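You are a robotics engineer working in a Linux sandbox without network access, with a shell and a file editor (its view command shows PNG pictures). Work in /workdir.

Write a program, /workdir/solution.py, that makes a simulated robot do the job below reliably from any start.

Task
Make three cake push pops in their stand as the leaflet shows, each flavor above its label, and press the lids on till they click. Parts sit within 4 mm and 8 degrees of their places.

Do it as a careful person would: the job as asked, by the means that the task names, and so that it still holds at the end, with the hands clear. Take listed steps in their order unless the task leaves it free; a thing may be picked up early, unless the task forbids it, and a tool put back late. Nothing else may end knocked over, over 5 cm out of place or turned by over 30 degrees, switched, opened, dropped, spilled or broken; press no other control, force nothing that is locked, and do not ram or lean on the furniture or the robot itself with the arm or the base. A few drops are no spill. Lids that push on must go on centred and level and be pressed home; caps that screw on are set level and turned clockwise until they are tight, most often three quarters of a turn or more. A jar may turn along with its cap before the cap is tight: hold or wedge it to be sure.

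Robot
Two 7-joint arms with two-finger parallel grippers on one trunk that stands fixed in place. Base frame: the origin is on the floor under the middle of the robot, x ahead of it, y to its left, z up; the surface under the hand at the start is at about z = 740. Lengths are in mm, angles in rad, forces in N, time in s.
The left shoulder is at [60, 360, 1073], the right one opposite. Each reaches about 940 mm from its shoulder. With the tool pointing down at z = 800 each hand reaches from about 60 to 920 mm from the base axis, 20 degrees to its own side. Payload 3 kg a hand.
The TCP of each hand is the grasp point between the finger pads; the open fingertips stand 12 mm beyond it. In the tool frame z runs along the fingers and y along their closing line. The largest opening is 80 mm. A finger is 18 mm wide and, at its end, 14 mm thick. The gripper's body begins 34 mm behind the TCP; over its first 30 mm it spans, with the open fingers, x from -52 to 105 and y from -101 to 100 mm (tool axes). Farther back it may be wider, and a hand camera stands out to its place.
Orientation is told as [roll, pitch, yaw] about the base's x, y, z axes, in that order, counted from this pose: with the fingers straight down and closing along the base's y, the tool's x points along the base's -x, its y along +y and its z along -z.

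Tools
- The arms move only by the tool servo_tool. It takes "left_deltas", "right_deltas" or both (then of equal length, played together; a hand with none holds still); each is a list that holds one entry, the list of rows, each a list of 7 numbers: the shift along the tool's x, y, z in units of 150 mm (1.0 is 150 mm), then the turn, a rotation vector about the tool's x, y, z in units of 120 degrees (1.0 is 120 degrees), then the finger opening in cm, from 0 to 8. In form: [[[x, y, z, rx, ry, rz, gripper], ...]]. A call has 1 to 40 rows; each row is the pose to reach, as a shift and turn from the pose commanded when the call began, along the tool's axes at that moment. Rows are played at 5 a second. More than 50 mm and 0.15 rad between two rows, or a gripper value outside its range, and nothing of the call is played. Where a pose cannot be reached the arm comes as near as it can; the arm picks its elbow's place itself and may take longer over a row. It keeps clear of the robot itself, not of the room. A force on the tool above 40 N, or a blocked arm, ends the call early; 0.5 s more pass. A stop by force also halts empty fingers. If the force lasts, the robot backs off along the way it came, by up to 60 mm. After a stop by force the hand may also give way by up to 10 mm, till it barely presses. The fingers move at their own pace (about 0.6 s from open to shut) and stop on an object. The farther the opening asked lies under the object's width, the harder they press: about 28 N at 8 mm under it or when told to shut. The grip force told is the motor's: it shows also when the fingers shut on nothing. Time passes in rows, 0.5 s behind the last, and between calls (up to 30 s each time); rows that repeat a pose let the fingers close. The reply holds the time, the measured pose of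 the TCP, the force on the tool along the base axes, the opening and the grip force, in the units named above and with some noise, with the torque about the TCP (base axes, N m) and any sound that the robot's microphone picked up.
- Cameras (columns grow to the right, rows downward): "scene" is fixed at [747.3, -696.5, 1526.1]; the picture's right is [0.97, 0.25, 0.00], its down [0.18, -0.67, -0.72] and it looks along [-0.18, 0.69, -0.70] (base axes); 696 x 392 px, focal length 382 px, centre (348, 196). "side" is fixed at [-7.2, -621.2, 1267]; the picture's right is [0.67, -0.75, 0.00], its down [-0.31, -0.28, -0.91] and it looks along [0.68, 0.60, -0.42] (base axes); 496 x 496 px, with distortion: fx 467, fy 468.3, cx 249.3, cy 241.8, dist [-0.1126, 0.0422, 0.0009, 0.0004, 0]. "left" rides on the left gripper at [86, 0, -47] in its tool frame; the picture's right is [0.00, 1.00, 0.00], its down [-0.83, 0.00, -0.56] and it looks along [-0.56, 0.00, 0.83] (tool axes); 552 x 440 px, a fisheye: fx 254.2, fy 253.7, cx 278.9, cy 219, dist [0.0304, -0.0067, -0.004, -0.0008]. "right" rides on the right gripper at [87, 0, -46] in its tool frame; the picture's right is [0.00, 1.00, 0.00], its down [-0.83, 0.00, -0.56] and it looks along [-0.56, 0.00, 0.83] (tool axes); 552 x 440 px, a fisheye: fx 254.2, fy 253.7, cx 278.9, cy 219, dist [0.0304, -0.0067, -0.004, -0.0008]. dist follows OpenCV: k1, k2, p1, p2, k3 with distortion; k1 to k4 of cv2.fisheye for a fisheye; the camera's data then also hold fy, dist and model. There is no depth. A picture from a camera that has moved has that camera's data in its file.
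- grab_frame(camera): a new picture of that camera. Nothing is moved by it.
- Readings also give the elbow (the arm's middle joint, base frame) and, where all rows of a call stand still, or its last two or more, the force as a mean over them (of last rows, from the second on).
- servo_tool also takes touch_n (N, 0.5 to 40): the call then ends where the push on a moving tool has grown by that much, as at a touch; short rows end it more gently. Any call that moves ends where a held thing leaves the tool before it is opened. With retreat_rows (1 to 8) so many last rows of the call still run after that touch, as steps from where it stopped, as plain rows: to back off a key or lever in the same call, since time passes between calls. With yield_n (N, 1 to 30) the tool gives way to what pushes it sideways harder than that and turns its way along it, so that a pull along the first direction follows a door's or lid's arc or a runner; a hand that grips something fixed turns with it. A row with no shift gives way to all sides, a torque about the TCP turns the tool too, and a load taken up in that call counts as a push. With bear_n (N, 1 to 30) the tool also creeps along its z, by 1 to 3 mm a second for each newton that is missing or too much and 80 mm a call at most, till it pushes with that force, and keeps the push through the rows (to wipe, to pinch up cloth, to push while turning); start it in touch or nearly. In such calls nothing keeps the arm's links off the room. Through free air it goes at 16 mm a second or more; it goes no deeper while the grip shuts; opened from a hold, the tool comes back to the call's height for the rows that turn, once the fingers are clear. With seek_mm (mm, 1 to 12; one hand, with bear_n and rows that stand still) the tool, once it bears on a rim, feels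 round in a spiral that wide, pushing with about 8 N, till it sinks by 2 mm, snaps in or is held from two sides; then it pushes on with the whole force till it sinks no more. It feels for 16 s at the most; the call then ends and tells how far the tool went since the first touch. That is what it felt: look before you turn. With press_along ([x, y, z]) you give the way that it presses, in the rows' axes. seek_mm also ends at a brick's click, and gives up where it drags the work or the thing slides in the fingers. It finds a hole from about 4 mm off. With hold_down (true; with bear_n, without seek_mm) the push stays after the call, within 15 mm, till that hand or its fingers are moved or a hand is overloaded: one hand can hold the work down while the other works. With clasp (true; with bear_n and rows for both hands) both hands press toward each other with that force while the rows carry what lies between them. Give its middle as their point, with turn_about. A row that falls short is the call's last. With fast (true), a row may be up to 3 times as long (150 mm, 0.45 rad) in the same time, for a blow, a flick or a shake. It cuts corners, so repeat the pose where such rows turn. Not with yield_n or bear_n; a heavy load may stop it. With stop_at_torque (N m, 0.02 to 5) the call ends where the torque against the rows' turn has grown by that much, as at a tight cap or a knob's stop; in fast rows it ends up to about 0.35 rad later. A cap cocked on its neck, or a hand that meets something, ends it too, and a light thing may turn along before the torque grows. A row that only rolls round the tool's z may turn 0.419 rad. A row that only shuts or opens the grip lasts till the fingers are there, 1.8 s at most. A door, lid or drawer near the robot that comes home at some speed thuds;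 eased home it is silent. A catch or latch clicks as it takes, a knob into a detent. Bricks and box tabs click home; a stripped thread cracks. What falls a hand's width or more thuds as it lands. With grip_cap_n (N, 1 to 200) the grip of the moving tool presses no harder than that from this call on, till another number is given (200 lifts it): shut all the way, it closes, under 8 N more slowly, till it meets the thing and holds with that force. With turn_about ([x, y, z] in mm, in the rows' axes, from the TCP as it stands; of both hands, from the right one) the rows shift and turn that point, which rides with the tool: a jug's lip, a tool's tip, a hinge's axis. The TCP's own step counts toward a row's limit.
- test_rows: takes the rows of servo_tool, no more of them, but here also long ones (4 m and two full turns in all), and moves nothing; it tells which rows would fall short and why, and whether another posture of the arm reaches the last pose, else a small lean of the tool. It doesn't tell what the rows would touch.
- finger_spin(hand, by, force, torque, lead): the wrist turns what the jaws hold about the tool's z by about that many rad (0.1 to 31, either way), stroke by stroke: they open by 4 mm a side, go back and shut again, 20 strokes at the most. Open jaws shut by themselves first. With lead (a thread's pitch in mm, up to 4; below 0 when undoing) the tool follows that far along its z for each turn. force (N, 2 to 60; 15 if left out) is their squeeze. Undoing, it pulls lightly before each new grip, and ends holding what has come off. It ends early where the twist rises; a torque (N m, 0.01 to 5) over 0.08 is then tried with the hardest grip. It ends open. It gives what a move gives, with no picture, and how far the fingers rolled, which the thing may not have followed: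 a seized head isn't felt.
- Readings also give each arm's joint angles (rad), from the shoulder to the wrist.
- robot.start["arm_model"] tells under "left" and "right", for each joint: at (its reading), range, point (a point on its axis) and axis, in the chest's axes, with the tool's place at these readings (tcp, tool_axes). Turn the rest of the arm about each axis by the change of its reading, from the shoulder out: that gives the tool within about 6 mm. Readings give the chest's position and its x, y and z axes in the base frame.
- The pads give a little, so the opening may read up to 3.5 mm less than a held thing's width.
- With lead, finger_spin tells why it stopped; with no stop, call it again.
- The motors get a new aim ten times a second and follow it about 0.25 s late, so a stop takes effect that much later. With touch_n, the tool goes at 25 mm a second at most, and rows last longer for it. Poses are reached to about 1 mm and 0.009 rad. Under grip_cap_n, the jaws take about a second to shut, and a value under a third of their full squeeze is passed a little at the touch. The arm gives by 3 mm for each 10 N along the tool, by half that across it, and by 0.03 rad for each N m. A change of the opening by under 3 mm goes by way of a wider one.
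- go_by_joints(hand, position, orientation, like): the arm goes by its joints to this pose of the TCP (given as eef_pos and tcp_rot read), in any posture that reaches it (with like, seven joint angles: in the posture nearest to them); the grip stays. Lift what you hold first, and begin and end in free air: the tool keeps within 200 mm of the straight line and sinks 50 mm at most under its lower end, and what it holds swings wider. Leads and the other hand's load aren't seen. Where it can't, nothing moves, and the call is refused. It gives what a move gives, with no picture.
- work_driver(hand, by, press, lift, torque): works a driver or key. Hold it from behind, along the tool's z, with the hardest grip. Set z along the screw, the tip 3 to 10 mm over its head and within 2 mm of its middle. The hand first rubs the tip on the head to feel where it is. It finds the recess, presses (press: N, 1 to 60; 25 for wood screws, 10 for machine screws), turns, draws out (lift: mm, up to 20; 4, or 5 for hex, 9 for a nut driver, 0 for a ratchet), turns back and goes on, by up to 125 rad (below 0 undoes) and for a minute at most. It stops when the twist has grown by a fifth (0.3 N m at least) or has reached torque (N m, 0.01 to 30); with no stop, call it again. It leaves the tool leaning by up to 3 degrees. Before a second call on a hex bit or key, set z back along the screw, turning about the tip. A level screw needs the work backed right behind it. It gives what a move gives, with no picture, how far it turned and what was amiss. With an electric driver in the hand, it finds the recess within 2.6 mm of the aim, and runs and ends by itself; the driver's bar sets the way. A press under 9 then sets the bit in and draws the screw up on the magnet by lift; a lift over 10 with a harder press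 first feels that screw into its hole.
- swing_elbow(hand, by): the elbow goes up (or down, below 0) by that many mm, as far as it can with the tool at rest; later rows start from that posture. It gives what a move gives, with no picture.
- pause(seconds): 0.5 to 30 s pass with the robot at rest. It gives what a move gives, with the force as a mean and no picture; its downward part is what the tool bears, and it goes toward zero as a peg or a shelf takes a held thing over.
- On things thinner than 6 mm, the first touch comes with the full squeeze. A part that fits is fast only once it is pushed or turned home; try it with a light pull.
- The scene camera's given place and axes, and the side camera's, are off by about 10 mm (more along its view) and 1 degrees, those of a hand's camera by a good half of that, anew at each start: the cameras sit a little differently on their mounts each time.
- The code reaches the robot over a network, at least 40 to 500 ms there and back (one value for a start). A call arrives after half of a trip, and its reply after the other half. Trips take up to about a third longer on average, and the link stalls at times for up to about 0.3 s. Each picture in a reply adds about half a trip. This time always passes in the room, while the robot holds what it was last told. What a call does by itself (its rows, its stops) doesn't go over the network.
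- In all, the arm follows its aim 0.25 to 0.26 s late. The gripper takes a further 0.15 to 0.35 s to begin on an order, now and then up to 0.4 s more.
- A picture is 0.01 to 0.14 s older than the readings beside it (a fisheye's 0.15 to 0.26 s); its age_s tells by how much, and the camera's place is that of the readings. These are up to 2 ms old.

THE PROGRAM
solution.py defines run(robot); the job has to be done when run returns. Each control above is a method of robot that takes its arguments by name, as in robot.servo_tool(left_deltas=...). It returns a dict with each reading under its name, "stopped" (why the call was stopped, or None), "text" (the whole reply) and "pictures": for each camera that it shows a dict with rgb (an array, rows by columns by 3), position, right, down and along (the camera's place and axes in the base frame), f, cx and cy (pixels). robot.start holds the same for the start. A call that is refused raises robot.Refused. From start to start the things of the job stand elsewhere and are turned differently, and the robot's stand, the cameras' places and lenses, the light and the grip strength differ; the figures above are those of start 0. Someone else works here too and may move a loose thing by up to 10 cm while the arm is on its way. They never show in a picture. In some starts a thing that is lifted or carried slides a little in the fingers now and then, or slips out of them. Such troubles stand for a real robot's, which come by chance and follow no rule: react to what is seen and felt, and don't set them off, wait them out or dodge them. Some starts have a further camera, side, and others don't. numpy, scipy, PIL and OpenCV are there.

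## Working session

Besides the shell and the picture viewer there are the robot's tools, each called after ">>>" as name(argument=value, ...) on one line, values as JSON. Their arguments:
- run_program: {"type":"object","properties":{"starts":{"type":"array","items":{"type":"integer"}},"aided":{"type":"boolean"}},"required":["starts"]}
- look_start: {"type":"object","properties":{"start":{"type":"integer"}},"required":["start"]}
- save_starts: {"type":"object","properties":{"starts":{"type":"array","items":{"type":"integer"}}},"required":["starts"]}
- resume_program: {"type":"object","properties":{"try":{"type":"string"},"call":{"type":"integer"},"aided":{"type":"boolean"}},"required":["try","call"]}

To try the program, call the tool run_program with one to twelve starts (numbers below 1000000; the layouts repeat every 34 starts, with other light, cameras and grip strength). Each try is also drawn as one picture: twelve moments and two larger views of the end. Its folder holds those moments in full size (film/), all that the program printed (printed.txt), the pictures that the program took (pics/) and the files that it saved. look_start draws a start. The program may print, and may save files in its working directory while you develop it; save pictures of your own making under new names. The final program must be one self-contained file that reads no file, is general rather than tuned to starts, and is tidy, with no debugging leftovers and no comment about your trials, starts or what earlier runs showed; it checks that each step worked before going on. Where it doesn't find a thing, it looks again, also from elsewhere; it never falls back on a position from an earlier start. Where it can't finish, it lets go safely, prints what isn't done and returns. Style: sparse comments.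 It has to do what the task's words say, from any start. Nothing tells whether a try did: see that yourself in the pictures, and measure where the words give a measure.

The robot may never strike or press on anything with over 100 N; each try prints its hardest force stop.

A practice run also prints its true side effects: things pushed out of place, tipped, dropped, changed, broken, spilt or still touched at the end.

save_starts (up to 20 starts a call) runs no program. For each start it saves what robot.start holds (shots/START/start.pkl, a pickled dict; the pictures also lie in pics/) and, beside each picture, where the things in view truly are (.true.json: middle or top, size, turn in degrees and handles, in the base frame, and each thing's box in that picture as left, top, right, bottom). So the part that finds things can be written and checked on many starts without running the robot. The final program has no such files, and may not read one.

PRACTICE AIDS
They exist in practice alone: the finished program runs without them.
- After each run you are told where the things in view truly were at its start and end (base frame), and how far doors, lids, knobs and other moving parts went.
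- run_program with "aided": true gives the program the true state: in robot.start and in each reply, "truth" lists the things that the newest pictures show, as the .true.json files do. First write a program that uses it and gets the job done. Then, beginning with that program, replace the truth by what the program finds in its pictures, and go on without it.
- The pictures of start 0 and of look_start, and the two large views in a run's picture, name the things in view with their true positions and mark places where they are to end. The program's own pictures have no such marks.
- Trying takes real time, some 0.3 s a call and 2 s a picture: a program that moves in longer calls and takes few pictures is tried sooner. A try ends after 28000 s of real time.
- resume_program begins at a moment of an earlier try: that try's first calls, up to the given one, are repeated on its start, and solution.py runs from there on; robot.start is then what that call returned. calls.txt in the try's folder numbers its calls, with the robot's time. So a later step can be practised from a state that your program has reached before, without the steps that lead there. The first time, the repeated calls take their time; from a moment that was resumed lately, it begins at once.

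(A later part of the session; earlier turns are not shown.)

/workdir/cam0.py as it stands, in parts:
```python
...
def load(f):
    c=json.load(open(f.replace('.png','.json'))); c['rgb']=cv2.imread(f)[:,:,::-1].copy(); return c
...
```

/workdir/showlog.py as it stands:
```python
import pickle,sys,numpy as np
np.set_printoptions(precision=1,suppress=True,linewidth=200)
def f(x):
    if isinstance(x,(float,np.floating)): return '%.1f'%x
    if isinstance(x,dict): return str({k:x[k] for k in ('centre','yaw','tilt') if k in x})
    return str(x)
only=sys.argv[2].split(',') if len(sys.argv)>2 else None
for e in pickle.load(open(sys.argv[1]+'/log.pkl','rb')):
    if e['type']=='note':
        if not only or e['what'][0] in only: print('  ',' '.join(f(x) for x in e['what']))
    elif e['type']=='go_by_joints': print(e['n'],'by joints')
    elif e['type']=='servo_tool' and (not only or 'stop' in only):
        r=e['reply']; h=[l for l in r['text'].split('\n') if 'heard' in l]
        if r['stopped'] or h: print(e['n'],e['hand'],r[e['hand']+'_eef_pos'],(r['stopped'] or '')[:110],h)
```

>>> run_program(starts=[1,3,4,5,8,10,16,18,19,23,26,32], aided=true)

```text
start 1: the program ran to its end; ended at 654 s after 315 calls; force stops 0; side effects: pop lid is still touched; picture: runs/011_start1/film.png
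truly, at the start (base frame, mm): push pop stand middle [646.0, 60.0, 775.0], turned -91.0 degrees; push pop tube middle [713.0, 254.0, 773.0], turned -93.0 degrees; push pop tube middle [717.0, 336.0, 773.0], turned -93.0 degrees; push pop tube middle [722.0, 422.0, 773.0], turned -93.0 degrees; cocoa sponge round middle [718.0, -399.0, 752.0], turned -179.0 degrees; berry sponge round middle [516.0, -1.0, 752.0], turned -108.0 degrees; lemon sponge round middle [600.0, -133.0, 760.0], turned -126.0 degrees; moss sponge round middle [718.0, -212.0, 769.0], turned -24.0 degrees; moss sponge round middle [784.0, 91.0, 761.0], turned 89.0 degrees; moss sponge round middle [416.0, -246.0, 761.0], turned -31.0 degrees; push pop lid middle [711.0, -307.0, 760.0], turned 100.0 degrees; push pop lid middle [769.0, -96.0, 757.0], turned 18.0 degrees; push pop lid middle [889.0, -378.0, 752.0], turned 83.0 degrees; marble tube board middle [724.0, 338.0, 748.0], turned -93.0 degrees; marble sponge board middle [675.0, -220.0, 744.0], turned -88.0 degrees; push pop leaflet middle [929.0, 53.0, 873.0], turned -90.0 degrees
truly, at the end (base frame, mm): push pop stand middle [646.0, 60.0, 775.0], turned -91.0 degrees; push pop tube middle [647.0, 60.0, 814.0], turned -168.0 degrees; push pop tube middle [648.0, 146.0, 814.0], turned -154.0 degrees; push pop tube middle [644.0, -26.0, 814.0], turned 159.0 degrees; cocoa sponge round middle [650.0, 146.0, 826.0], turned 135.0 degrees; berry sponge round middle [648.0, 60.0, 826.0], turned -109.0 degrees; lemon sponge round middle [645.0, -26.0, 826.0], turned -127.0 degrees; moss sponge round middle [646.0, 59.0, 860.0], turned -25.0 degrees; moss sponge round middle [648.0, 145.0, 860.0], turned 88.0 degrees; moss sponge round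 middle [644.0, -26.0, 860.0], turned -33.0 degrees; push pop lid middle [711.0, -307.0, 760.0], turned 100.0 degrees; push pop lid middle [382.0, -479.0, 1069.0], turned -3.0 degrees; push pop lid middle [889.0, -378.0, 752.0], turned 83.0 degrees
Not done: a lid does not go into its place

start 3: the program ran to its end; ended at 709 s after 325 calls; force stops 0; side effects: none; picture: runs/011_start3/film.png
truly, at the start (base frame, mm): push pop stand middle [673.0, 60.0, 775.0], turned -85.0 degrees; push pop tube middle [591.0, 272.0, 773.0], turned -96.0 degrees; push pop tube middle [599.0, 353.0, 773.0], turned -96.0 degrees; push pop tube middle [608.0, 439.0, 773.0], turned -96.0 degrees; cocoa sponge round middle [531.0, -41.0, 752.0], turned -81.0 degrees; berry sponge round middle [465.0, -197.0, 752.0], turned -133.0 degrees; lemon sponge round middle [457.0, -117.0, 752.0], turned 26.0 degrees; moss sponge round middle [722.0, -452.0, 761.0], turned -87.0 degrees; moss sponge round middle [712.0, -119.0, 769.0], turned -155.0 degrees; moss sponge round middle [780.0, 6.0, 761.0], turned 114.0 degrees; push pop lid middle [746.0, -230.0, 760.0], turned -90.0 degrees; push pop lid middle [849.0, -229.0, 752.0], turned -73.0 degrees; push pop lid middle [675.0, -311.0, 760.0], turned -19.0 degrees; marble tube board middle [605.0, 355.0, 748.0], turned -96.0 degrees; marble sponge board middle [668.0, -230.0, 744.0], turned -90.0 degrees
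truly, at the end (base frame, mm): push pop stand middle [673.0, 60.0, 775.0], turned -85.0 degrees; push pop tube middle [667.0, 145.0, 814.0], turned 130.0 degrees; push pop tube middle [674.0, 60.0, 814.0], turned -179.0 degrees; push pop tube middle [680.0, -25.0, 814.0], turned 171.0 degrees; cocoa sponge round middle [668.0, 145.0, 826.0], turned -79.0 degrees; berry sponge round middle [675.0, 62.0, 826.0], turned -135.0 degrees; lemon sponge round middle [680.0, -26.0, 826.0], turned 24.0 degrees; moss sponge round middle [680.0, -24.0, 860.0], turned -89.0 degrees; moss sponge round middle [675.0, 61.0, 860.0], turned -157.0 degrees; moss sponge round middle [666.0, 144.0, 860.0], turned 164.0 degrees; push pop lid middle [680.0, -25.0, 882.0], turned -108.0 degrees; push pop lid middle [667.0, 145.0, 882.0], turned -40.0 degrees; push pop lid middle [674.0, 60.0, 882.0], turned -58.0 degrees; marble tube board middle [605.0, 355.0, 748.0], turned -96.0 degrees

start 4: the program ran to its end; ended at 762 s after 351 calls; force stops 0; side effects: none; picture: runs/011_start4/film.png
truly, at the start (base frame, mm): push pop stand middle [549.0, 236.0, 775.0], turned -166.0 degrees; push pop tube middle [740.0, 405.0, 773.0], turned -75.0 degrees; push pop tube middle [718.0, 484.0, 773.0], turned -75.0 degrees; push pop tube middle [696.0, 567.0, 773.0], turned -75.0 degrees; cocoa sponge round middle [772.0, -16.0, 758.0], turned -98.0 degrees; berry sponge round middle [543.0, 48.0, 759.0], turned -60.0 degrees; lemon sponge round middle [519.0, -178.0, 760.0], turned -56.0 degrees; moss sponge round middle [809.0, -171.0, 761.0], turned -102.0 degrees; moss sponge round middle [908.0, -153.0, 761.0], turned -123.0 degrees; moss sponge round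 middle [605.0, 121.0, 761.0], turned 105.0 degrees; push pop lid middle [751.0, 229.0, 752.0], turned -107.0 degrees; push pop lid middle [623.0, -94.0, 760.0], turned 73.0 degrees; push pop lid middle [624.0, -239.0, 752.0], turned -56.0 degrees; marble sponge board middle [633.0, -87.0, 744.0], turned -97.0 degrees
truly, at the end (base frame, mm): push pop stand middle [549.0, 236.0, 775.0], turned -166.0 degrees; push pop tube middle [549.0, 236.0, 814.0], turned -146.0 degrees; push pop tube middle [468.0, 216.0, 814.0], turned 154.0 degrees; push pop tube middle [631.0, 257.0, 814.0], turned -179.0 degrees; cocoa sponge round middle [631.0, 255.0, 826.0], turned 171.0 degrees; berry sponge round middle [551.0, 236.0, 826.0], turned -132.0 degrees; lemon sponge round middle [467.0, 216.0, 826.0], turned -57.0 degrees; moss sponge round middle [550.0, 238.0, 860.0], turned -104.0 degrees; moss sponge round middle [467.0, 217.0, 860.0], turned -19.0 degrees; moss sponge round middle [630.0, 258.0, 860.0], turned 103.0 degrees; push pop lid middle [468.0, 216.0, 882.0], turned -108.0 degrees; push pop lid middle [631.0, 257.0, 882.0], turned 67.0 degrees; push pop lid middle [549.0, 236.0, 882.0], turned -105.0 degrees

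start 5: the program ran to its end; ended at 780 s after 380 calls; force stops 0; side effects: none; picture: runs/011_start5/film.png
truly, at the start (base frame, mm): push pop stand middle [566.0, 57.0, 775.0], turned -88.0 degrees; push pop tube middle [723.0, 116.0, 773.0], turned -92.0 degrees; push pop tube middle [727.0, 198.0, 773.0], turned -92.0 degrees; push pop tube middle [730.0, 284.0, 773.0], turned -92.0 degrees; cocoa sponge round middle [716.0, -415.0, 757.0], turned 15.0 degrees; berry sponge round middle [536.0, -222.0, 752.0], turned -53.0 degrees; lemon sponge round middle [675.0, -217.0, 760.0], turned -47.0 degrees; moss sponge round middle [668.0, -110.0, 761.0], turned 159.0 degrees; moss sponge round middle [668.0, 0.0, 761.0], turned -163.0 degrees; moss sponge round middle [922.0, -288.0, 761.0], turned 156.0 degrees; push pop lid middle [818.0, -47.0, 752.0], turned -2.0 degrees; push pop lid middle [666.0, -308.0, 760.0], turned 90.0 degrees; push pop lid middle [425.0, -246.0, 752.0], turned 116.0 degrees; marble tube board middle [733.0, 200.0, 748.0], turned -92.0 degrees; marble sponge board middle [718.0, -280.0, 744.0], turned -90.0 degrees
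truly, at the end (base frame, mm): push pop stand middle [566.0, 57.0, 775.0], turned -88.0 degrees; push pop tube middle [562.0, 143.0, 814.0], turned -165.0 degrees; push pop tube middle [566.0, 57.0, 814.0], turned -173.0 degrees; push pop tube middle [569.0, -28.0, 814.0], turned 154.0 degrees; cocoa sponge round middle [561.0, 144.0, 826.0], turned 15.0 degrees; berry sponge round middle [567.0, 57.0, 826.0], turned -6.0 degrees; lemon sponge round middle [570.0, -28.0, 826.0], turned -45.0 degrees; moss sponge round middle [570.0, -29.0, 860.0], turned 161.0 degrees; moss sponge round middle [565.0, 58.0, 860.0], turned -161.0 degrees; moss sponge round middle [562.0, 144.0, 860.0], turned -113.0 degrees; push pop lid middle [562.0, 143.0, 882.0], turned 84.0 degrees; push pop lid middle [566.0, 57.0, 882.0], turned 122.0 degrees; push pop lid middle [569.0, -28.0, 882.0], turned 114.0 degrees

start 8: the program ran to its end; ended at 768 s after 389 calls; force stops 0; side effects: none; picture: runs/011_start8/film.png
truly, at the start (base frame, mm): push pop stand middle [636.0, -61.0, 775.0], turned -72.0 degrees; push pop tube middle [661.0, 178.0, 773.0], turned -99.0 degrees; push pop tube middle [673.0, 259.0, 773.0], turned -99.0 degrees; push pop tube middle [686.0, 345.0, 773.0], turned -99.0 degrees; cocoa sponge round middle [539.0, -259.0, 759.0], turned 125.0 degrees; berry sponge round middle [519.0, 25.0, 752.0], turned -82.0 degrees; lemon sponge round middle [906.0, -375.0, 752.0], turned -84.0 degrees; moss sponge round middle [479.0, -88.0, 761.0], turned 103.0 degrees; moss sponge round middle [393.0, -288.0, 761.0], turned 18.0 degrees; moss sponge round middle [633.0, -366.0, 769.0], turned 145.0 degrees; push pop lid middle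 [769.0, -107.0, 752.0], turned 26.0 degrees; push pop lid middle [768.0, -210.0, 757.0], turned -157.0 degrees; push pop lid middle [828.0, -383.0, 752.0], turned 24.0 degrees; marble sponge board middle [665.0, -332.0, 744.0], turned -89.0 degrees; marble tube board middle [680.0, 261.0, 748.0], turned -99.0 degrees; push pop leaflet middle [924.0, -57.0, 873.0], turned -89.0 degrees
truly, at the end (base frame, mm): push pop stand middle [636.0, -61.0, 775.0], turned -72.0 degrees; push pop tube middle [610.0, 21.0, 814.0], turned -175.0 degrees; push pop tube middle [637.0, -61.0, 814.0], turned 149.0 degrees; push pop tube middle [662.0, -143.0, 814.0], turned 148.0 degrees; cocoa sponge round middle [612.0, 20.0, 826.0], turned 90.0 degrees; berry sponge round middle [638.0, -61.0, 826.0], turned -87.0 degrees; lemon sponge round middle [664.0, -142.0, 826.0], turned -6.0 degrees; moss sponge round middle [637.0, -61.0, 860.0], turned 106.0 degrees; moss sponge round middle [663.0, -143.0, 860.0], turned 149.0 degrees; moss sponge round middle [610.0, 22.0, 860.0], turned 148.0 degrees; push pop lid middle [769.0, -107.0, 752.0], turned 26.0 degrees; push pop lid middle [662.0, -143.0, 882.0], turned -163.0 degrees; push pop lid middle [828.0, -385.0, 752.0], turned 23.0 degrees
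Not done: no lid could be seated

start 10: the program ran to its end; ended at 667 s after 322 calls; force stops 0; side effects: none; picture: runs/011_start10/film.png
truly, at the start (base frame, mm): push pop stand middle [518.0, 252.0, 775.0], turned 160.0 degrees; push pop tube middle [543.0, 461.0, 773.0], turned -114.0 degrees; push pop tube middle [576.0, 536.0, 773.0], turned -114.0 degrees; push pop tube middle [611.0, 615.0, 773.0], turned -114.0 degrees; cocoa sponge round middle [401.0, -69.0, 752.0], turned -153.0 degrees; berry sponge round middle [696.0, 197.0, 752.0], turned -89.0 degrees; lemon sponge round middle [651.0, -192.0, 752.0], turned 56.0 degrees; moss sponge round middle [449.0, 88.0, 761.0], turned 150.0 degrees; moss sponge round middle [705.0, 291.0, 761.0], turned 24.0 degrees; moss sponge round middle [811.0, -191.0, 761.0], turned -71.0 degrees; push pop lid middle [737.0, 39.0, 760.0], turned 142.0 degrees; push pop lid middle [591.0, 37.0, 760.0], turned 94.0 degrees; push pop lid middle [877.0, -21.0, 752.0], turned -56.0 degrees; marble sponge board middle [668.0, -30.0, 744.0], turned -90.0 degrees
truly, at the end (base frame, mm): push pop stand middle [518.0, 252.0, 775.0], turned 160.0 degrees; push pop tube middle [519.0, 252.0, 814.0], turned -166.0 degrees; push pop tube middle [439.0, 280.0, 814.0], turned -172.0 degrees; push pop tube middle [597.0, 224.0, 814.0], turned -175.0 degrees; cocoa sponge round middle [596.0, 225.0, 826.0], turned -150.0 degrees; berry sponge round middle [519.0, 252.0, 826.0], turned -87.0 degrees; lemon sponge round middle [438.0, 280.0, 826.0], turned 58.0 degrees; moss sponge round middle [439.0, 280.0, 860.0], turned 153.0 degrees; moss sponge round middle [597.0, 224.0, 860.0],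 turned 27.0 degrees; moss sponge round middle [520.0, 252.0, 860.0], turned -69.0 degrees; push pop lid middle [597.0, 224.0, 882.0], turned 137.0 degrees; push pop lid middle [519.0, 252.0, 882.0], turned 66.0 degrees; push pop lid middle [439.0, 280.0, 882.0], turned 121.0 degrees; marble tube board middle [583.0, 536.0, 748.0], turned -114.0 degrees

start 16: the program ran to its end; ended at 772 s after 361 calls; force stops 0; side effects: none; picture: runs/011_start16/film.png
truly, at the start (base frame, mm): push pop stand middle [648.0, 339.0, 775.0], turned -4.0 degrees; push pop tube middle [640.0, 474.0, 773.0], turned -68.0 degrees; push pop tube middle [609.0, 550.0, 773.0], turned -68.0 degrees; push pop tube middle [576.0, 630.0, 773.0], turned -68.0 degrees; cocoa sponge round middle [543.0, -9.0, 759.0], turned -14.0 degrees; berry sponge round middle [617.0, 161.0, 752.0], turned 126.0 degrees; lemon sponge round middle [668.0, -29.0, 760.0], turned 94.0 degrees; moss sponge round middle [442.0, 235.0, 761.0], turned 128.0 degrees; moss sponge round middle [759.0, 214.0, 761.0], turned 106.0 degrees; moss sponge round middle [858.0, -22.0, 761.0], turned 83.0 degrees; push pop lid middle [762.0, 130.0, 752.0], turned 165.0 degrees; push pop lid middle [693.0, -113.0, 760.0], turned 96.0 degrees; push pop lid middle [691.0, -220.0, 752.0], turned -125.0 degrees; marble sponge board middle [668.0, -30.0, 744.0], turned -90.0 degrees; marble tube board middle [613.0, 554.0, 748.0], turned -68.0 degrees
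truly, at the end (base frame, mm): push pop stand middle [648.0, 339.0, 775.0], turned -4.0 degrees; push pop tube middle [648.0, 338.0, 814.0], turned -139.0 degrees; push pop tube middle [564.0, 344.0, 814.0], turned -142.0 degrees; push pop tube middle [733.0, 333.0, 814.0], turned -152.0 degrees; cocoa sponge round middle [564.0, 345.0, 826.0], turned -9.0 degrees; berry sponge round middle [648.0, 338.0, 826.0], turned 129.0 degrees; lemon sponge round middle [733.0, 332.0, 826.0], turned 98.0 degrees; moss sponge round middle [648.0, 339.0, 860.0], turned 132.0 degrees; moss sponge round middle [734.0, 332.0, 860.0], turned 110.0 degrees; moss sponge round middle [563.0, 344.0, 860.0], turned 131.0 degrees; push pop lid middle [733.0, 333.0, 882.0], turned 168.0 degrees; push pop lid middle [648.0, 338.0, 882.0], turned 2.0 degrees; push pop lid middle [564.0, 344.0, 882.0], turned 140.0 degrees; marble tube board middle [613.0, 554.0, 748.0], turned -68.0 degrees

start 18: the program ran to its end; ended at 843 s after 400 calls; force stops 0; side effects: none; picture: runs/011_start18/film.png
truly, at the start (base frame, mm): push pop stand middle [512.0, 185.0, 775.0], turned -153.0 degrees; push pop tube middle [612.0, 433.0, 773.0], turned -56.0 degrees; push pop tube middle [567.0, 501.0, 773.0], turned -56.0 degrees; push pop tube middle [519.0, 573.0, 773.0], turned -56.0 degrees; cocoa sponge round middle [484.0, 16.0, 752.0], turned 158.0 degrees; berry sponge round middle [699.0, 116.0, 752.0], turned 121.0 degrees; lemon sponge round middle [619.0, 16.0, 760.0], turned -9.0 degrees; moss sponge round middle [772.0, 139.0, 761.0], turned -83.0 degrees; moss sponge round middle [763.0, 334.0, 761.0], turned 50.0 degrees; moss sponge round middle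 [887.0, -64.0, 761.0], turned -79.0 degrees; push pop lid middle [711.0, -131.0, 760.0], turned -137.0 degrees; push pop lid middle [735.0, -275.0, 752.0], turned -54.0 degrees; push pop lid middle [745.0, 37.0, 760.0], turned -8.0 degrees; marble sponge board middle [668.0, -80.0, 744.0], turned -90.0 degrees; marble tube board middle [570.0, 506.0, 748.0], turned -56.0 degrees; push pop leaflet middle [924.0, 204.0, 873.0], turned -90.0 degrees
truly, at the end (base frame, mm): push pop stand middle [512.0, 185.0, 775.0], turned -153.0 degrees; push pop tube middle [436.0, 146.0, 814.0], turned 164.0 degrees; push pop tube middle [513.0, 184.0, 814.0], turned 160.0 degrees; push pop tube middle [588.0, 224.0, 814.0], turned 172.0 degrees; cocoa sponge round middle [588.0, 224.0, 826.0], turned -65.0 degrees; berry sponge round middle [514.0, 184.0, 826.0], turned 120.0 degrees; lemon sponge round middle [435.0, 145.0, 826.0], turned -13.0 degrees; moss sponge round middle [513.0, 183.0, 860.0], turned -84.0 degrees; moss sponge round middle [588.0, 224.0, 860.0], turned 48.0 degrees; moss sponge round middle [436.0, 147.0, 860.0], turned 34.0 degrees; push pop lid middle [513.0, 184.0, 882.0], turned -169.0 degrees; push pop lid middle [436.0, 146.0, 882.0], turned -61.0 degrees; push pop lid middle [588.0, 224.0, 882.0], turned 49.0 degrees; marble tube board middle [570.0, 506.0, 748.0], turned -56.0 degrees

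start 19: the program ran to its end; ended at 890 s after 447 calls; force stops 0; side effects: none; picture: runs/011_start19/film.png
truly, at the start (base frame, mm): push pop stand middle [682.0, 139.0, 775.0], turned -89.0 degrees; push pop tube middle [608.0, 342.0, 773.0], turned -97.0 degrees; push pop tube middle [618.0, 423.0, 773.0], turned -97.0 degrees; push pop tube middle [628.0, 509.0, 773.0], turned -97.0 degrees; cocoa sponge round middle [748.0, -129.0, 760.0], turned -108.0 degrees; berry sponge round middle [567.0, 20.0, 752.0], turned 97.0 degrees; lemon sponge round middle [579.0, -204.0, 760.0], turned -4.0 degrees; moss sponge round middle [446.0, 129.0, 761.0], turned 77.0 degrees; moss sponge round middle [722.0, -193.0, 769.0], turned -79.0 degrees; moss sponge round middle [436.0, 35.0, 761.0], turned -99.0 degrees; push pop lid middle [539.0, 152.0, 752.0], turned 103.0 degrees; push pop lid middle [668.0, -293.0, 756.0], turned -111.0 degrees; push pop lid middle [871.0, -171.0, 752.0], turned 125.0 degrees; marble sponge board middle [685.0, -154.0, 744.0], turned -96.0 degrees; marble tube board middle [624.0, 424.0, 748.0], turned -97.0 degrees
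truly, at the end (base frame, mm): push pop stand middle [682.0, 139.0, 775.0], turned -89.0 degrees; push pop tube middle [682.0, 225.0, 814.0], turned -151.0 degrees; push pop tube middle [683.0, 54.0, 814.0], turned -176.0 degrees; push pop tube middle [682.0, 140.0, 814.0], turned -169.0 degrees; cocoa sponge round middle [681.0, 225.0, 826.0], turned -160.0 degrees; berry sponge round middle [684.0, 141.0, 826.0], turned 98.0 degrees; lemon sponge round middle [682.0, 54.0, 826.0], turned -3.0 degrees; moss sponge round middle [681.0, 141.0, 860.0], turned -140.0 degrees; moss sponge round middle [683.0, 56.0, 860.0], turned -85.0 degrees; moss sponge round middle [683.0, 226.0, 860.0], turned -98.0 degrees; push pop lid middle [683.0, 54.0, 882.0], turned 105.0 degrees; push pop lid middle [682.0, 140.0, 882.0], turned 127.0 degrees; push pop lid middle [682.0, 225.0, 882.0], turned -57.0 degrees; marble tube board middle [624.0, 424.0, 748.0], turned -97.0 degrees

start 23: the program ran to its end; ended at 853 s after 360 calls; force stops 0; side effects: none; picture: runs/011_start23/film.png
truly, at the start (base frame, mm): push pop stand middle [658.0, -50.0, 775.0], turned -90.0 degrees; push pop tube middle [652.0, 184.0, 773.0], turned -92.0 degrees; push pop tube middle [655.0, 266.0, 773.0], turned -92.0 degrees; push pop tube middle [659.0, 352.0, 773.0], turned -92.0 degrees; cocoa sponge round middle [630.0, -536.0, 752.0], turned -165.0 degrees; berry sponge round middle [656.0, -230.0, 760.0], turned 51.0 degrees; lemon sponge round middle [467.0, -224.0, 752.0], turned -134.0 degrees; moss sponge round middle [618.0, -400.0, 769.0], turned -4.0 degrees; moss sponge round middle [748.0, 13.0, 761.0], turned -69.0 degrees; moss sponge round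 middle [481.0, -319.0, 761.0], turned -63.0 degrees; push pop lid middle [753.0, -202.0, 758.0], turned -70.0 degrees; push pop lid middle [542.0, -80.0, 752.0], turned -40.0 degrees; push pop lid middle [946.0, -370.0, 752.0], turned -10.0 degrees; marble sponge board middle [668.0, -330.0, 744.0], turned -90.0 degrees; marble tube board middle [661.0, 268.0, 748.0], turned -92.0 degrees
truly, at the end (base frame, mm): push pop stand middle [658.0, -50.0, 775.0], turned -90.0 degrees; push pop tube middle [657.0, 35.0, 814.0], turned -164.0 degrees; push pop tube middle [658.0, -50.0, 814.0], turned -170.0 degrees; push pop tube middle [658.0, -136.0, 814.0], turned 169.0 degrees; cocoa sponge round middle [657.0, 35.0, 826.0], turned -162.0 degrees; berry sponge round middle [657.0, -49.0, 826.0], turned 51.0 degrees; lemon sponge round middle [658.0, -135.0, 826.0], turned -85.0 degrees; moss sponge round middle [658.0, -50.0, 860.0], turned -4.0 degrees; moss sponge round middle [655.0, 34.0, 860.0], turned -68.0 degrees; moss sponge round middle [658.0, -135.0, 860.0], turned -63.0 degrees; push pop lid middle [658.0, -136.0, 882.0], turned -52.0 degrees; push pop lid middle [658.0, -50.0, 882.0], turned -55.0 degrees; push pop lid middle [657.0, 35.0, 882.0], turned 170.0 degrees

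start 26: the program ran to its end; ended at 565 s after 251 calls; force stops 0; side effects: none; picture: runs/011_start26/film.png
truly, at the start (base frame, mm): push pop stand middle [726.0, 89.0, 775.0], turned -90.0 degrees; push pop tube middle [712.0, 331.0, 773.0], turned -82.0 degrees; push pop tube middle [701.0, 412.0, 773.0], turned -82.0 degrees; push pop tube middle [689.0, 498.0, 773.0], turned -82.0 degrees; cocoa sponge round middle [891.0, -253.0, 752.0], turned -49.0 degrees; berry sponge round middle [516.0, -343.0, 752.0], turned 12.0 degrees; lemon sponge round middle [516.0, -151.0, 752.0], turned 60.0 degrees; moss sponge round middle [814.0, 53.0, 761.0], turned 47.0 degrees; moss sponge round middle [595.0, 160.0, 761.0], turned 104.0 degrees; moss sponge round middle [509.0, -262.0, 761.0], turned 135.0 degrees; push pop lid middle [653.0, -96.0, 760.0], turned -139.0 degrees; push pop lid middle [773.0, -98.0, 760.0], turned 180.0 degrees; push pop lid middle [793.0, -294.0, 760.0], turned -111.0 degrees; marble sponge board middle [718.0, -180.0, 744.0], turned -90.0 degrees
truly, at the end (base frame, mm): push pop stand middle [726.0, 89.0, 775.0], turned -90.0 degrees; push pop tube middle [726.0, 89.0, 814.0], turned -160.0 degrees; push pop tube middle [726.0, 175.0, 814.0], turned -152.0 degrees; push pop tube middle [726.0, 4.0, 814.0], turned 167.0 degrees; cocoa sponge round middle [725.0, 175.0, 826.0], turned -4.0 degrees; berry sponge round middle [727.0, 88.0, 826.0], turned -176.0 degrees; lemon sponge round middle [726.0, 5.0, 826.0], turned 90.0 degrees; moss sponge round middle [814.0, 53.0, 761.0], turned 47.0 degrees; moss sponge round middle [727.0, 4.0, 860.0], turned 104.0 degrees; moss sponge round middle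 [725.0, 90.0, 860.0], turned 135.0 degrees; push pop lid middle [653.0, -96.0, 760.0], turned -139.0 degrees; push pop lid middle [773.0, -98.0, 760.0], turned 180.0 degrees; push pop lid middle [793.0, -294.0, 760.0], turned -111.0 degrees
Not done: a moss is out of reach

start 32: the program ran to its end; ended at 467 s after 205 calls; force stops 3, the hardest at 50 N; side effects: none; picture: runs/011_start32/film.png
truly, at the start (base frame, mm): push pop stand middle [698.0, -7.0, 775.0], turned -94.0 degrees; push pop tube middle [722.0, 210.0, 773.0], turned -86.0 degrees; push pop tube middle [715.0, 292.0, 773.0], turned -86.0 degrees; push pop tube middle [709.0, 378.0, 773.0], turned -86.0 degrees; cocoa sponge round middle [794.0, -316.0, 760.0], turned 80.0 degrees; berry sponge round middle [802.0, -108.0, 752.0], turned 134.0 degrees; lemon sponge round middle [499.0, -322.0, 752.0], turned 138.0 degrees; moss sponge round middle [745.0, -450.0, 761.0], turned -74.0 degrees; moss sponge round middle [551.0, 10.0, 761.0], turned 143.0 degrees; moss sponge round middle [919.0, -266.0, 761.0], turned 166.0 degrees; push pop lid middle [713.0, -331.0, 760.0], turned 92.0 degrees; push pop lid middle [819.0, 53.0, 752.0], turned -129.0 degrees; push pop lid middle [646.0, -193.0, 760.0], turned 177.0 degrees; marble tube board middle [721.0, 294.0, 748.0], turned -86.0 degrees; marble sponge board middle [704.0, -295.0, 744.0], turned -84.0 degrees; push pop leaflet middle [977.0, 0.0, 873.0], turned -90.0 degrees
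truly, at the end (base frame, mm): push pop stand middle [698.0, -7.0, 775.0], turned -94.0 degrees; push pop tube middle [692.0, -91.0, 814.0], turned -171.0 degrees; push pop tube middle [698.0, -7.0, 814.0], turned -171.0 degrees; push pop tube middle [704.0, 79.0, 814.0], turned 171.0 degrees; cocoa sponge round middle [794.0, -316.0, 760.0], turned 80.0 degrees; berry sponge round middle [802.0, -108.0, 752.0], turned 134.0 degrees; lemon sponge round middle [432.0, -359.0, 752.0], turned 153.0 degrees; moss sponge round middle [745.0, -450.0, 761.0], turned -74.0 degrees; moss sponge round middle [551.0, 10.0, 761.0], turned 143.0 degrees; moss sponge round middle [919.0, -266.0, 761.0], turned 166.0 degrees; push pop lid middle [713.0, -331.0, 760.0], turned 92.0 degrees; push pop lid middle [451.0, 120.0, 752.0], turned 43.0 degrees; push pop lid middle [646.0, -193.0, 760.0], turned 177.0 degrees
Not done: the way was blocked
```

```bash
cd /workdir; cat > events.py <<'EOF'
import pickle,sys,glob,numpy as np
np.set_printoptions(precision=0,suppress=True,linewidth=200)
for d in sys.argv[1:]:
    L=pickle.load(open(d+'/log.pkl','rb')); out=[]; kind=None; t0=0; t=0
    for e in L:
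        if e['type']=='note':
            w=e['what']
            if w[0]=='plan': kind=w[1]
            if w[0] in('moved','clear','stand moved'): out.append(w[0]+':'+str(w[1])[:8])
            if w[0]=='not taken': out.append('nt')
            if w[0]=='in hand' and (np.abs(w[2]).max()>2.5 or abs(w[3]-w[4])>2): out.append('slide:%s%s t%d/%d'%(w[1],w[2],w[3],w[4]))
            if w[0]=='short' and (w[2]>2.5 or w[2]<-2.5): out.append('short:%s%.0f'%(w[1],w[2]))
        elif e['type']=='go_by_joints': out.append('J%d'%e['n'])
        elif e['type']=='servo_tool':
            r=e['reply']; s=r['stopped'] or ''
            if e['opts'].get('grip_cap_n'): t0=r['time']
            if 'left the tool' in s: out.append('SLIP%d:%s@%s+%.0fs'%(e['n'],kind,r[e['hand']+'_eef_pos'],r['time']-t0))
            elif s and 'as was asked' not in s: out.append('STOP%d:%s %s'%(e['n'],r[e['hand']+'_eef_pos'],s[:70]))
    print(d[5:],' '.join(out).replace('.',''))
EOF
python3 events.py runs/011_start*
```

```text
011_start1 J202 slide:lid[ 1  1 -0] t13/0 slide:lid[0 1 0] t13/0 short:lid10 slide:lid[-1 -0  0] t13/0 slide:lid[0 0 1] t13/0 short:lid12 slide:lid[-0  0  0] t13/0 short:lid13 slide:lid[-0  0  1] t13/0 short:lid12 slide:lid[-1  0  0] t12/0 short:lid12
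011_start10 J91 SLIP141:lemon@[6515, -1923, 7647]+0s
011_start16 slide:cocoa[ 1  1 -0] t23/0 slide:cocoa[ 0  1 -0] t23/0 SLIP203:moss@[8186, 281, 9997]+6s J300 SLIP312:lid@[5763, -317, 9191]+7s slide:lid[-0  0  1] t8/0 slide:lid[-1 -0  1] t8/0
011_start18 SLIP98:cocoa@[4827, 157, 7648]+0s SLIP102:cocoa@[5058, 615, 9297]+6s moved:moss nt J316 SLIP326:lid@[5273, 1589, 9574]+7s slide:lid[ 0 -0  0] t10/0 slide:lid[0 1 1] t10/0
011_start19 slide:tube[ 1 -0 -1] t3/0 slide:tube[0 1 0] t3/0 short:tube51 slide:tube[-1  0  1] t3/0 short:tube52 short:tube49 slide:tube[-0  0 -5] t86/90 slide:lid[-1 -2 -2] t4/0 slide:lid[ 0 -0 -0] t4/0 nt nt nt nt nt J385 nt nt nt nt
011_start23 J113 SLIP232:lid@[7532, -2036, 7828]+2s J258 slide:lid[-1  1  1] t13/0 slide:lid[-0  1  1] t13/0 short:lid5 short:lid3 short:lid4
011_start26 slide:berry[ 0 -0 -4] t1/0
011_start3 J83 J324
011_start32 clear:lid moved:lemon nt SLIP171:lemon@[4833, -3091, 9602]+6s STOP196:[4673, -3172, 10381] stopped in row 29 (right hand): the force on the tool passed its limit STOP198:[4705, -3274, 10750] stopped in row 5 (left hand): the force on the tool passed its limit a STOP200:[4606, -3339, 10811] stopped in row 6 (left hand): the force on the tool passed its limit a J204
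011_start4 slide:cocoa[-0  1 -1] t18/0 slide:berry[ 0 -1  1] t24/0 slide:berry[ 0 -1  0] t24/0
011_start5 short:tube47 slide:cocoa[ 1  0 -3] t6/0 J247 nt nt short:lid3
011_start8 short:tube50 short:tube52 short:tube18 J149 slide:cocoa[ 1 -1 -1] t19/0 slide:cocoa[ 1 -1 -1] t19/0 slide:cocoa[-0 -0  0] t19/0 nt nt slide:lid[ 2  1 -0] t10/0 slide:lid[0 0 0] t10/0 nt nt nt nt nt nt nt nt nt nt nt nt
```

```bash
cd /workdir && cat > calls.py <<'EOF'
import pickle,sys,numpy as np
np.set_printoptions(precision=1,suppress=True,linewidth=200)
L=pickle.load(open(sys.argv[1]+'/log.pkl','rb')); a,b=int(sys.argv[2]),int(sys.argv[3]); n=0
for e in L:
    n=e.get('n',n)
    if not a<=n<=b: continue
    if e['type']=='note': print('    ',*[np.round(x,2) if isinstance(x,(float,np.ndarray)) else x for x in e['what']])
    elif e['type']=='grab_frame': print(n,'pic',e.get('tag'))
    else:
        r=e['reply']; h=e['hand']
        print(n,h[0],np.array(r[h+'_eef_pos']),np.degrees(r[h+'_tcp_rot']),'w',r[h+'_gripper_width'],'q',np.array(r[h+'_joint angles']),e['opts'] if e['type']=='servo_tool' and e['opts'] else '',(r['stopped'] or '')[14:70],[l[7:] for l in r['text'].split('\n') if 'heard' in l] or '')
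EOF
python3 showlog.py runs/011_start8 "plan,not taken" | tail -8; python3 calls.py runs/011_start8 376 386; python3 showlog.py runs/011_start19 "plan,not taken" | tail -21 | uniq -c ; python3 calls.py runs/011_start19 380 394
```

```text
   plan lid 1 True 0.1 right [ 828.  -384.   762.5    0.     0. ]
   not taken
   plan lid 1 True 0.1 right [ 828.  -384.   762.5    0.     0. ]
   not taken
   plan lid 1 True 0.1 right [ 828.  -385.   762.5    0.     0. ]
   not taken
   plan lid 1 True 0.1 right [ 828.  -385.   762.5    0.     0. ]
   not taken
376 r [ 826.9 -385.4  764. ] [ 0.  -0.3  0.3] w 51.8 q [-0.   1.1  0.   1.1 -0.   0.9 -0. ] {'grip_cap_n': 14}  
377 r [ 826.9 -385.4  764. ] [ 0.  -0.3  0.3] w 70.5 q [-0.   1.1  0.   1.1 -0.   0.9 -0. ]   
378 r [ 827.4 -385.1  830.1] [ 0.  -0.3  0.3] w 70.5 q [-0.   1.   0.   1.1 -0.   1.  -0. ]   
     not taken
     plan lid 1 True 0.1 right [ 828.  -385.   762.5    0.     0. ]
379 r [ 827.4 -385.5  867.6] [ 0.  -0.3  0.3] w 70.5 q [-0.   0.9  0.   1.1 -0.   1.  -0. ]   
380 r [ 827.4 -385.5  867.6] [ 0.  -0.3  0.3] w 70.5 q [-0.   0.9  0.   1.1 -0.   1.  -0. ]   
381 pic pick
382 r [ 828.1 -385.2  809. ] [ 0.  -0.3  0.3] w 70.5 q [-0.   1.   0.   1.1 -0.   1.  -0. ]   
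383 pic pick
384 r [ 829.  -384.7  761.9] [ 0.  -0.3  0.3] w 70.5 q [-0.   1.1  0.   1.1 -0.   0.9 -0. ] {'touch_n': 4}  
385 r [ 829.  -384.7  762. ] [ 0.  -0.3  0.3] w 51.7 q [-0.   1.1  0.   1.1 -0.   0.9 -0. ] {'grip_cap_n': 14}  
386 r [ 829.  -384.7  762. ] [ 0.  -0.3  0.3] w 70.5 q [-0.   1.1  0.   1.1 -0.   0.9 -0. ]   
      1    plan lid 0 False 1.8 right [ 871.  -171.   762.5   -0.5    5.9]
      1    plan lid 0 True 2.0 left [465.  150.  762.5   0.1   5.8]
      1    not taken
      1    plan lid 0 True 2.0 left [461.  147.  762.5   0.1   5.8]
      1    not taken
      1    plan lid 0 True 2.0 left [461.  148.  762.5   0.1   5.8]
      1    not taken
      1    plan lid 0 True 2.0 left [460.  147.  762.5   0.1   5.8]
      1    not taken
      1    plan lid 0 True 2.0 left [460.  146.  762.5   0.1   5.8]
      1    not taken
      1    plan lid 0 True 2.0 left [459.  145.  762.5   0.1   5.8]
      1 385 by joints
      1    not taken
      1    plan lid 0 True 2.0 left [459.  144.  762.5   0.1   5.8]
      1    not taken
      1    plan lid 0 True 2.0 left [460.  146.  762.5   0.1   5.8]
      1    not taken
      1    plan lid 0 True 2.0 left [460.  146.  762.5   0.1   5.8]
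      1    not taken
      1    plan lid 0 True 2.0 left [459.  145.  762.5   0.1   5.8]
380 l [459.5 143.6 761.3] [  0.2   7.3 -30.1] w 70.9 q [-0.3  0.6  0.7  2.4 -0.8  0.6  0.5] {'touch_n': 4}  
381 l [459.5 143.5 761.6] [  0.2   7.3 -30.1] w 51.9 q [-0.3  0.6  0.7  2.4 -0.8  0.6  0.5] {'grip_cap_n': 14}  
382 l [459.5 143.5 761.6] [  0.2   7.3 -30.1] w 70.8 q [-0.3  0.6  0.7  2.4 -0.8  0.6  0.5]   
383 l [459.1 141.9 827.6] [  0.2   7.3 -30.1] w 70.8 q [-0.5  0.4  0.9  2.4 -0.6  0.7  0.4]   
     not taken
     plan lid 0 True 2.03 left [459.  145.  762.5   0.1   5.8]
384 l [456.6 146.4 920.6] [  0.2   7.3 -30.1] w 70.8 q [-0.8  0.1  1.3  2.5 -0.1  0.8  0. ]   
385 l [458.8 145.3 919.6] [  0.1   7.5 -30.1] w 70.8 q [ 0.3  0.   0.2  2.4 -0.   0.8 -0. ]   
386 l [458.  144.2 868.6] [  0.1   7.5 -30.1] w 70.8 q [ 0.3  0.1  0.2  2.5 -0.1  0.7  0. ]   
387 pic pick
388 l [458.2 142.8 809.4] [  0.1   7.5 -30.1] w 70.8 q [ 0.3  0.3  0.2  2.5 -0.1  0.5  0.1]   
389 pic pick
390 l [460.6 145.2 761.2] [  0.1   7.5 -30.1] w 70.8 q [ 0.3  0.4  0.2  2.4 -0.2  0.4  0.1] {'touch_n': 4}  
391 l [460.5 145.1 761.5] [  0.1   7.5 -30.1] w 51.9 q [ 0.3  0.4  0.2  2.4 -0.2  0.4  0.1] {'grip_cap_n': 14}  
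392 l [460.5 145.1 761.5] [  0.1   7.5 -30.1] w 70.9 q [ 0.3  0.4  0.2  2.4 -0.2  0.4  0.1]   
393 l [459.2 143.8 826.2] [  0.1   7.5 -30.1] w 70.9 q [ 0.3  0.3  0.2  2.5 -0.1  0.6  0.1]   
     not taken
     plan lid 0 True 2.02 left [459.  144.  762.5   0.1   5.8]
394 l [459.5 146.1 921.1] [  0.1   7.5 -30.1] w 70.9 q [ 0.3  0.   0.2  2.4 -0.   0.8 -0. ]   
```

```bash
cd /workdir && cat > slips.py <<'EOF'
import pickle,sys,numpy as np
for d in sys.argv[1:]:
    L=pickle.load(open(d+'/log.pkl','rb')); kind=None
    for i,e in enumerate(L):
        if e['type']=='note' and e['what'][0]=='plan': kind=e['what'][1]
        if e['type']=='note' and e['what'][0]=='slipped':
            r=L[i-1]; p=np.array(r['reply'][r['hand']+'_eef_pos'])
            T={tuple(t['centre']):t for f in L[i:i+32] if f['type']=='grab_frame' and f.get('tag') in('search','slipped') for t in f['truth'] if kind in t['name'] and 'board' not in t['name']}
            print(d[5:],r['n'],kind,p.round(),[(list(map(int,c)),t['tilt']) for c,t in T.items() if np.hypot(*(np.array(c)-p)[:2])<200])
EOF
python3 slips.py runs/010_start0 runs/011_start*; python3 calls.py runs/011_start10 139 143
```

```text
010_start0 165 moss [670.  66. 931.] [([681, -4, 757], 129)]
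010_start0 292 lid [592.   7. 962.] [([591, -1, 752], 0)]
011_start16 203 moss [ 819.   28. 1000.] [([857, -24, 761], 0)]
011_start16 312 lid [576. -32. 919.] [([649, -167, 756], 10)]
011_start18 102 cocoa [506.  62. 930.] [([485, 19, 752], 0)]
011_start18 326 lid [527. 159. 957.] [([597, 58, 756], 10), ([588, 224, 882], 0)]
011_start23 232 lid [ 753. -204.  783.] [([751, -198, 757], 11)]
011_start32 171 lemon [ 483. -309.  960.] [([432, -359, 752], 0)]
139 pic pick
140 r [ 651.5 -192.4  764.6] [ 0.3  7.5 14.8] w 55.9 q [ 0.2  0.7  0.1  1.8 -0.   0.7  0. ] {'touch_n': 4}  
141 r [ 651.5 -192.3  764.7] [ 0.3  7.5 14.8] w 39.0 q [ 0.2  0.7  0.1  1.8 -0.   0.7  0. ] {'grip_cap_n': 6}  1 (right hand): the held thing left the tool; the comma 
142 pic grasped
143 r [ 652.2 -192.   824.1] [ 0.3  7.5 14.8] w 39.0 q [ 0.2  0.6  0.1  1.8 -0.   0.8  0. ]   
```

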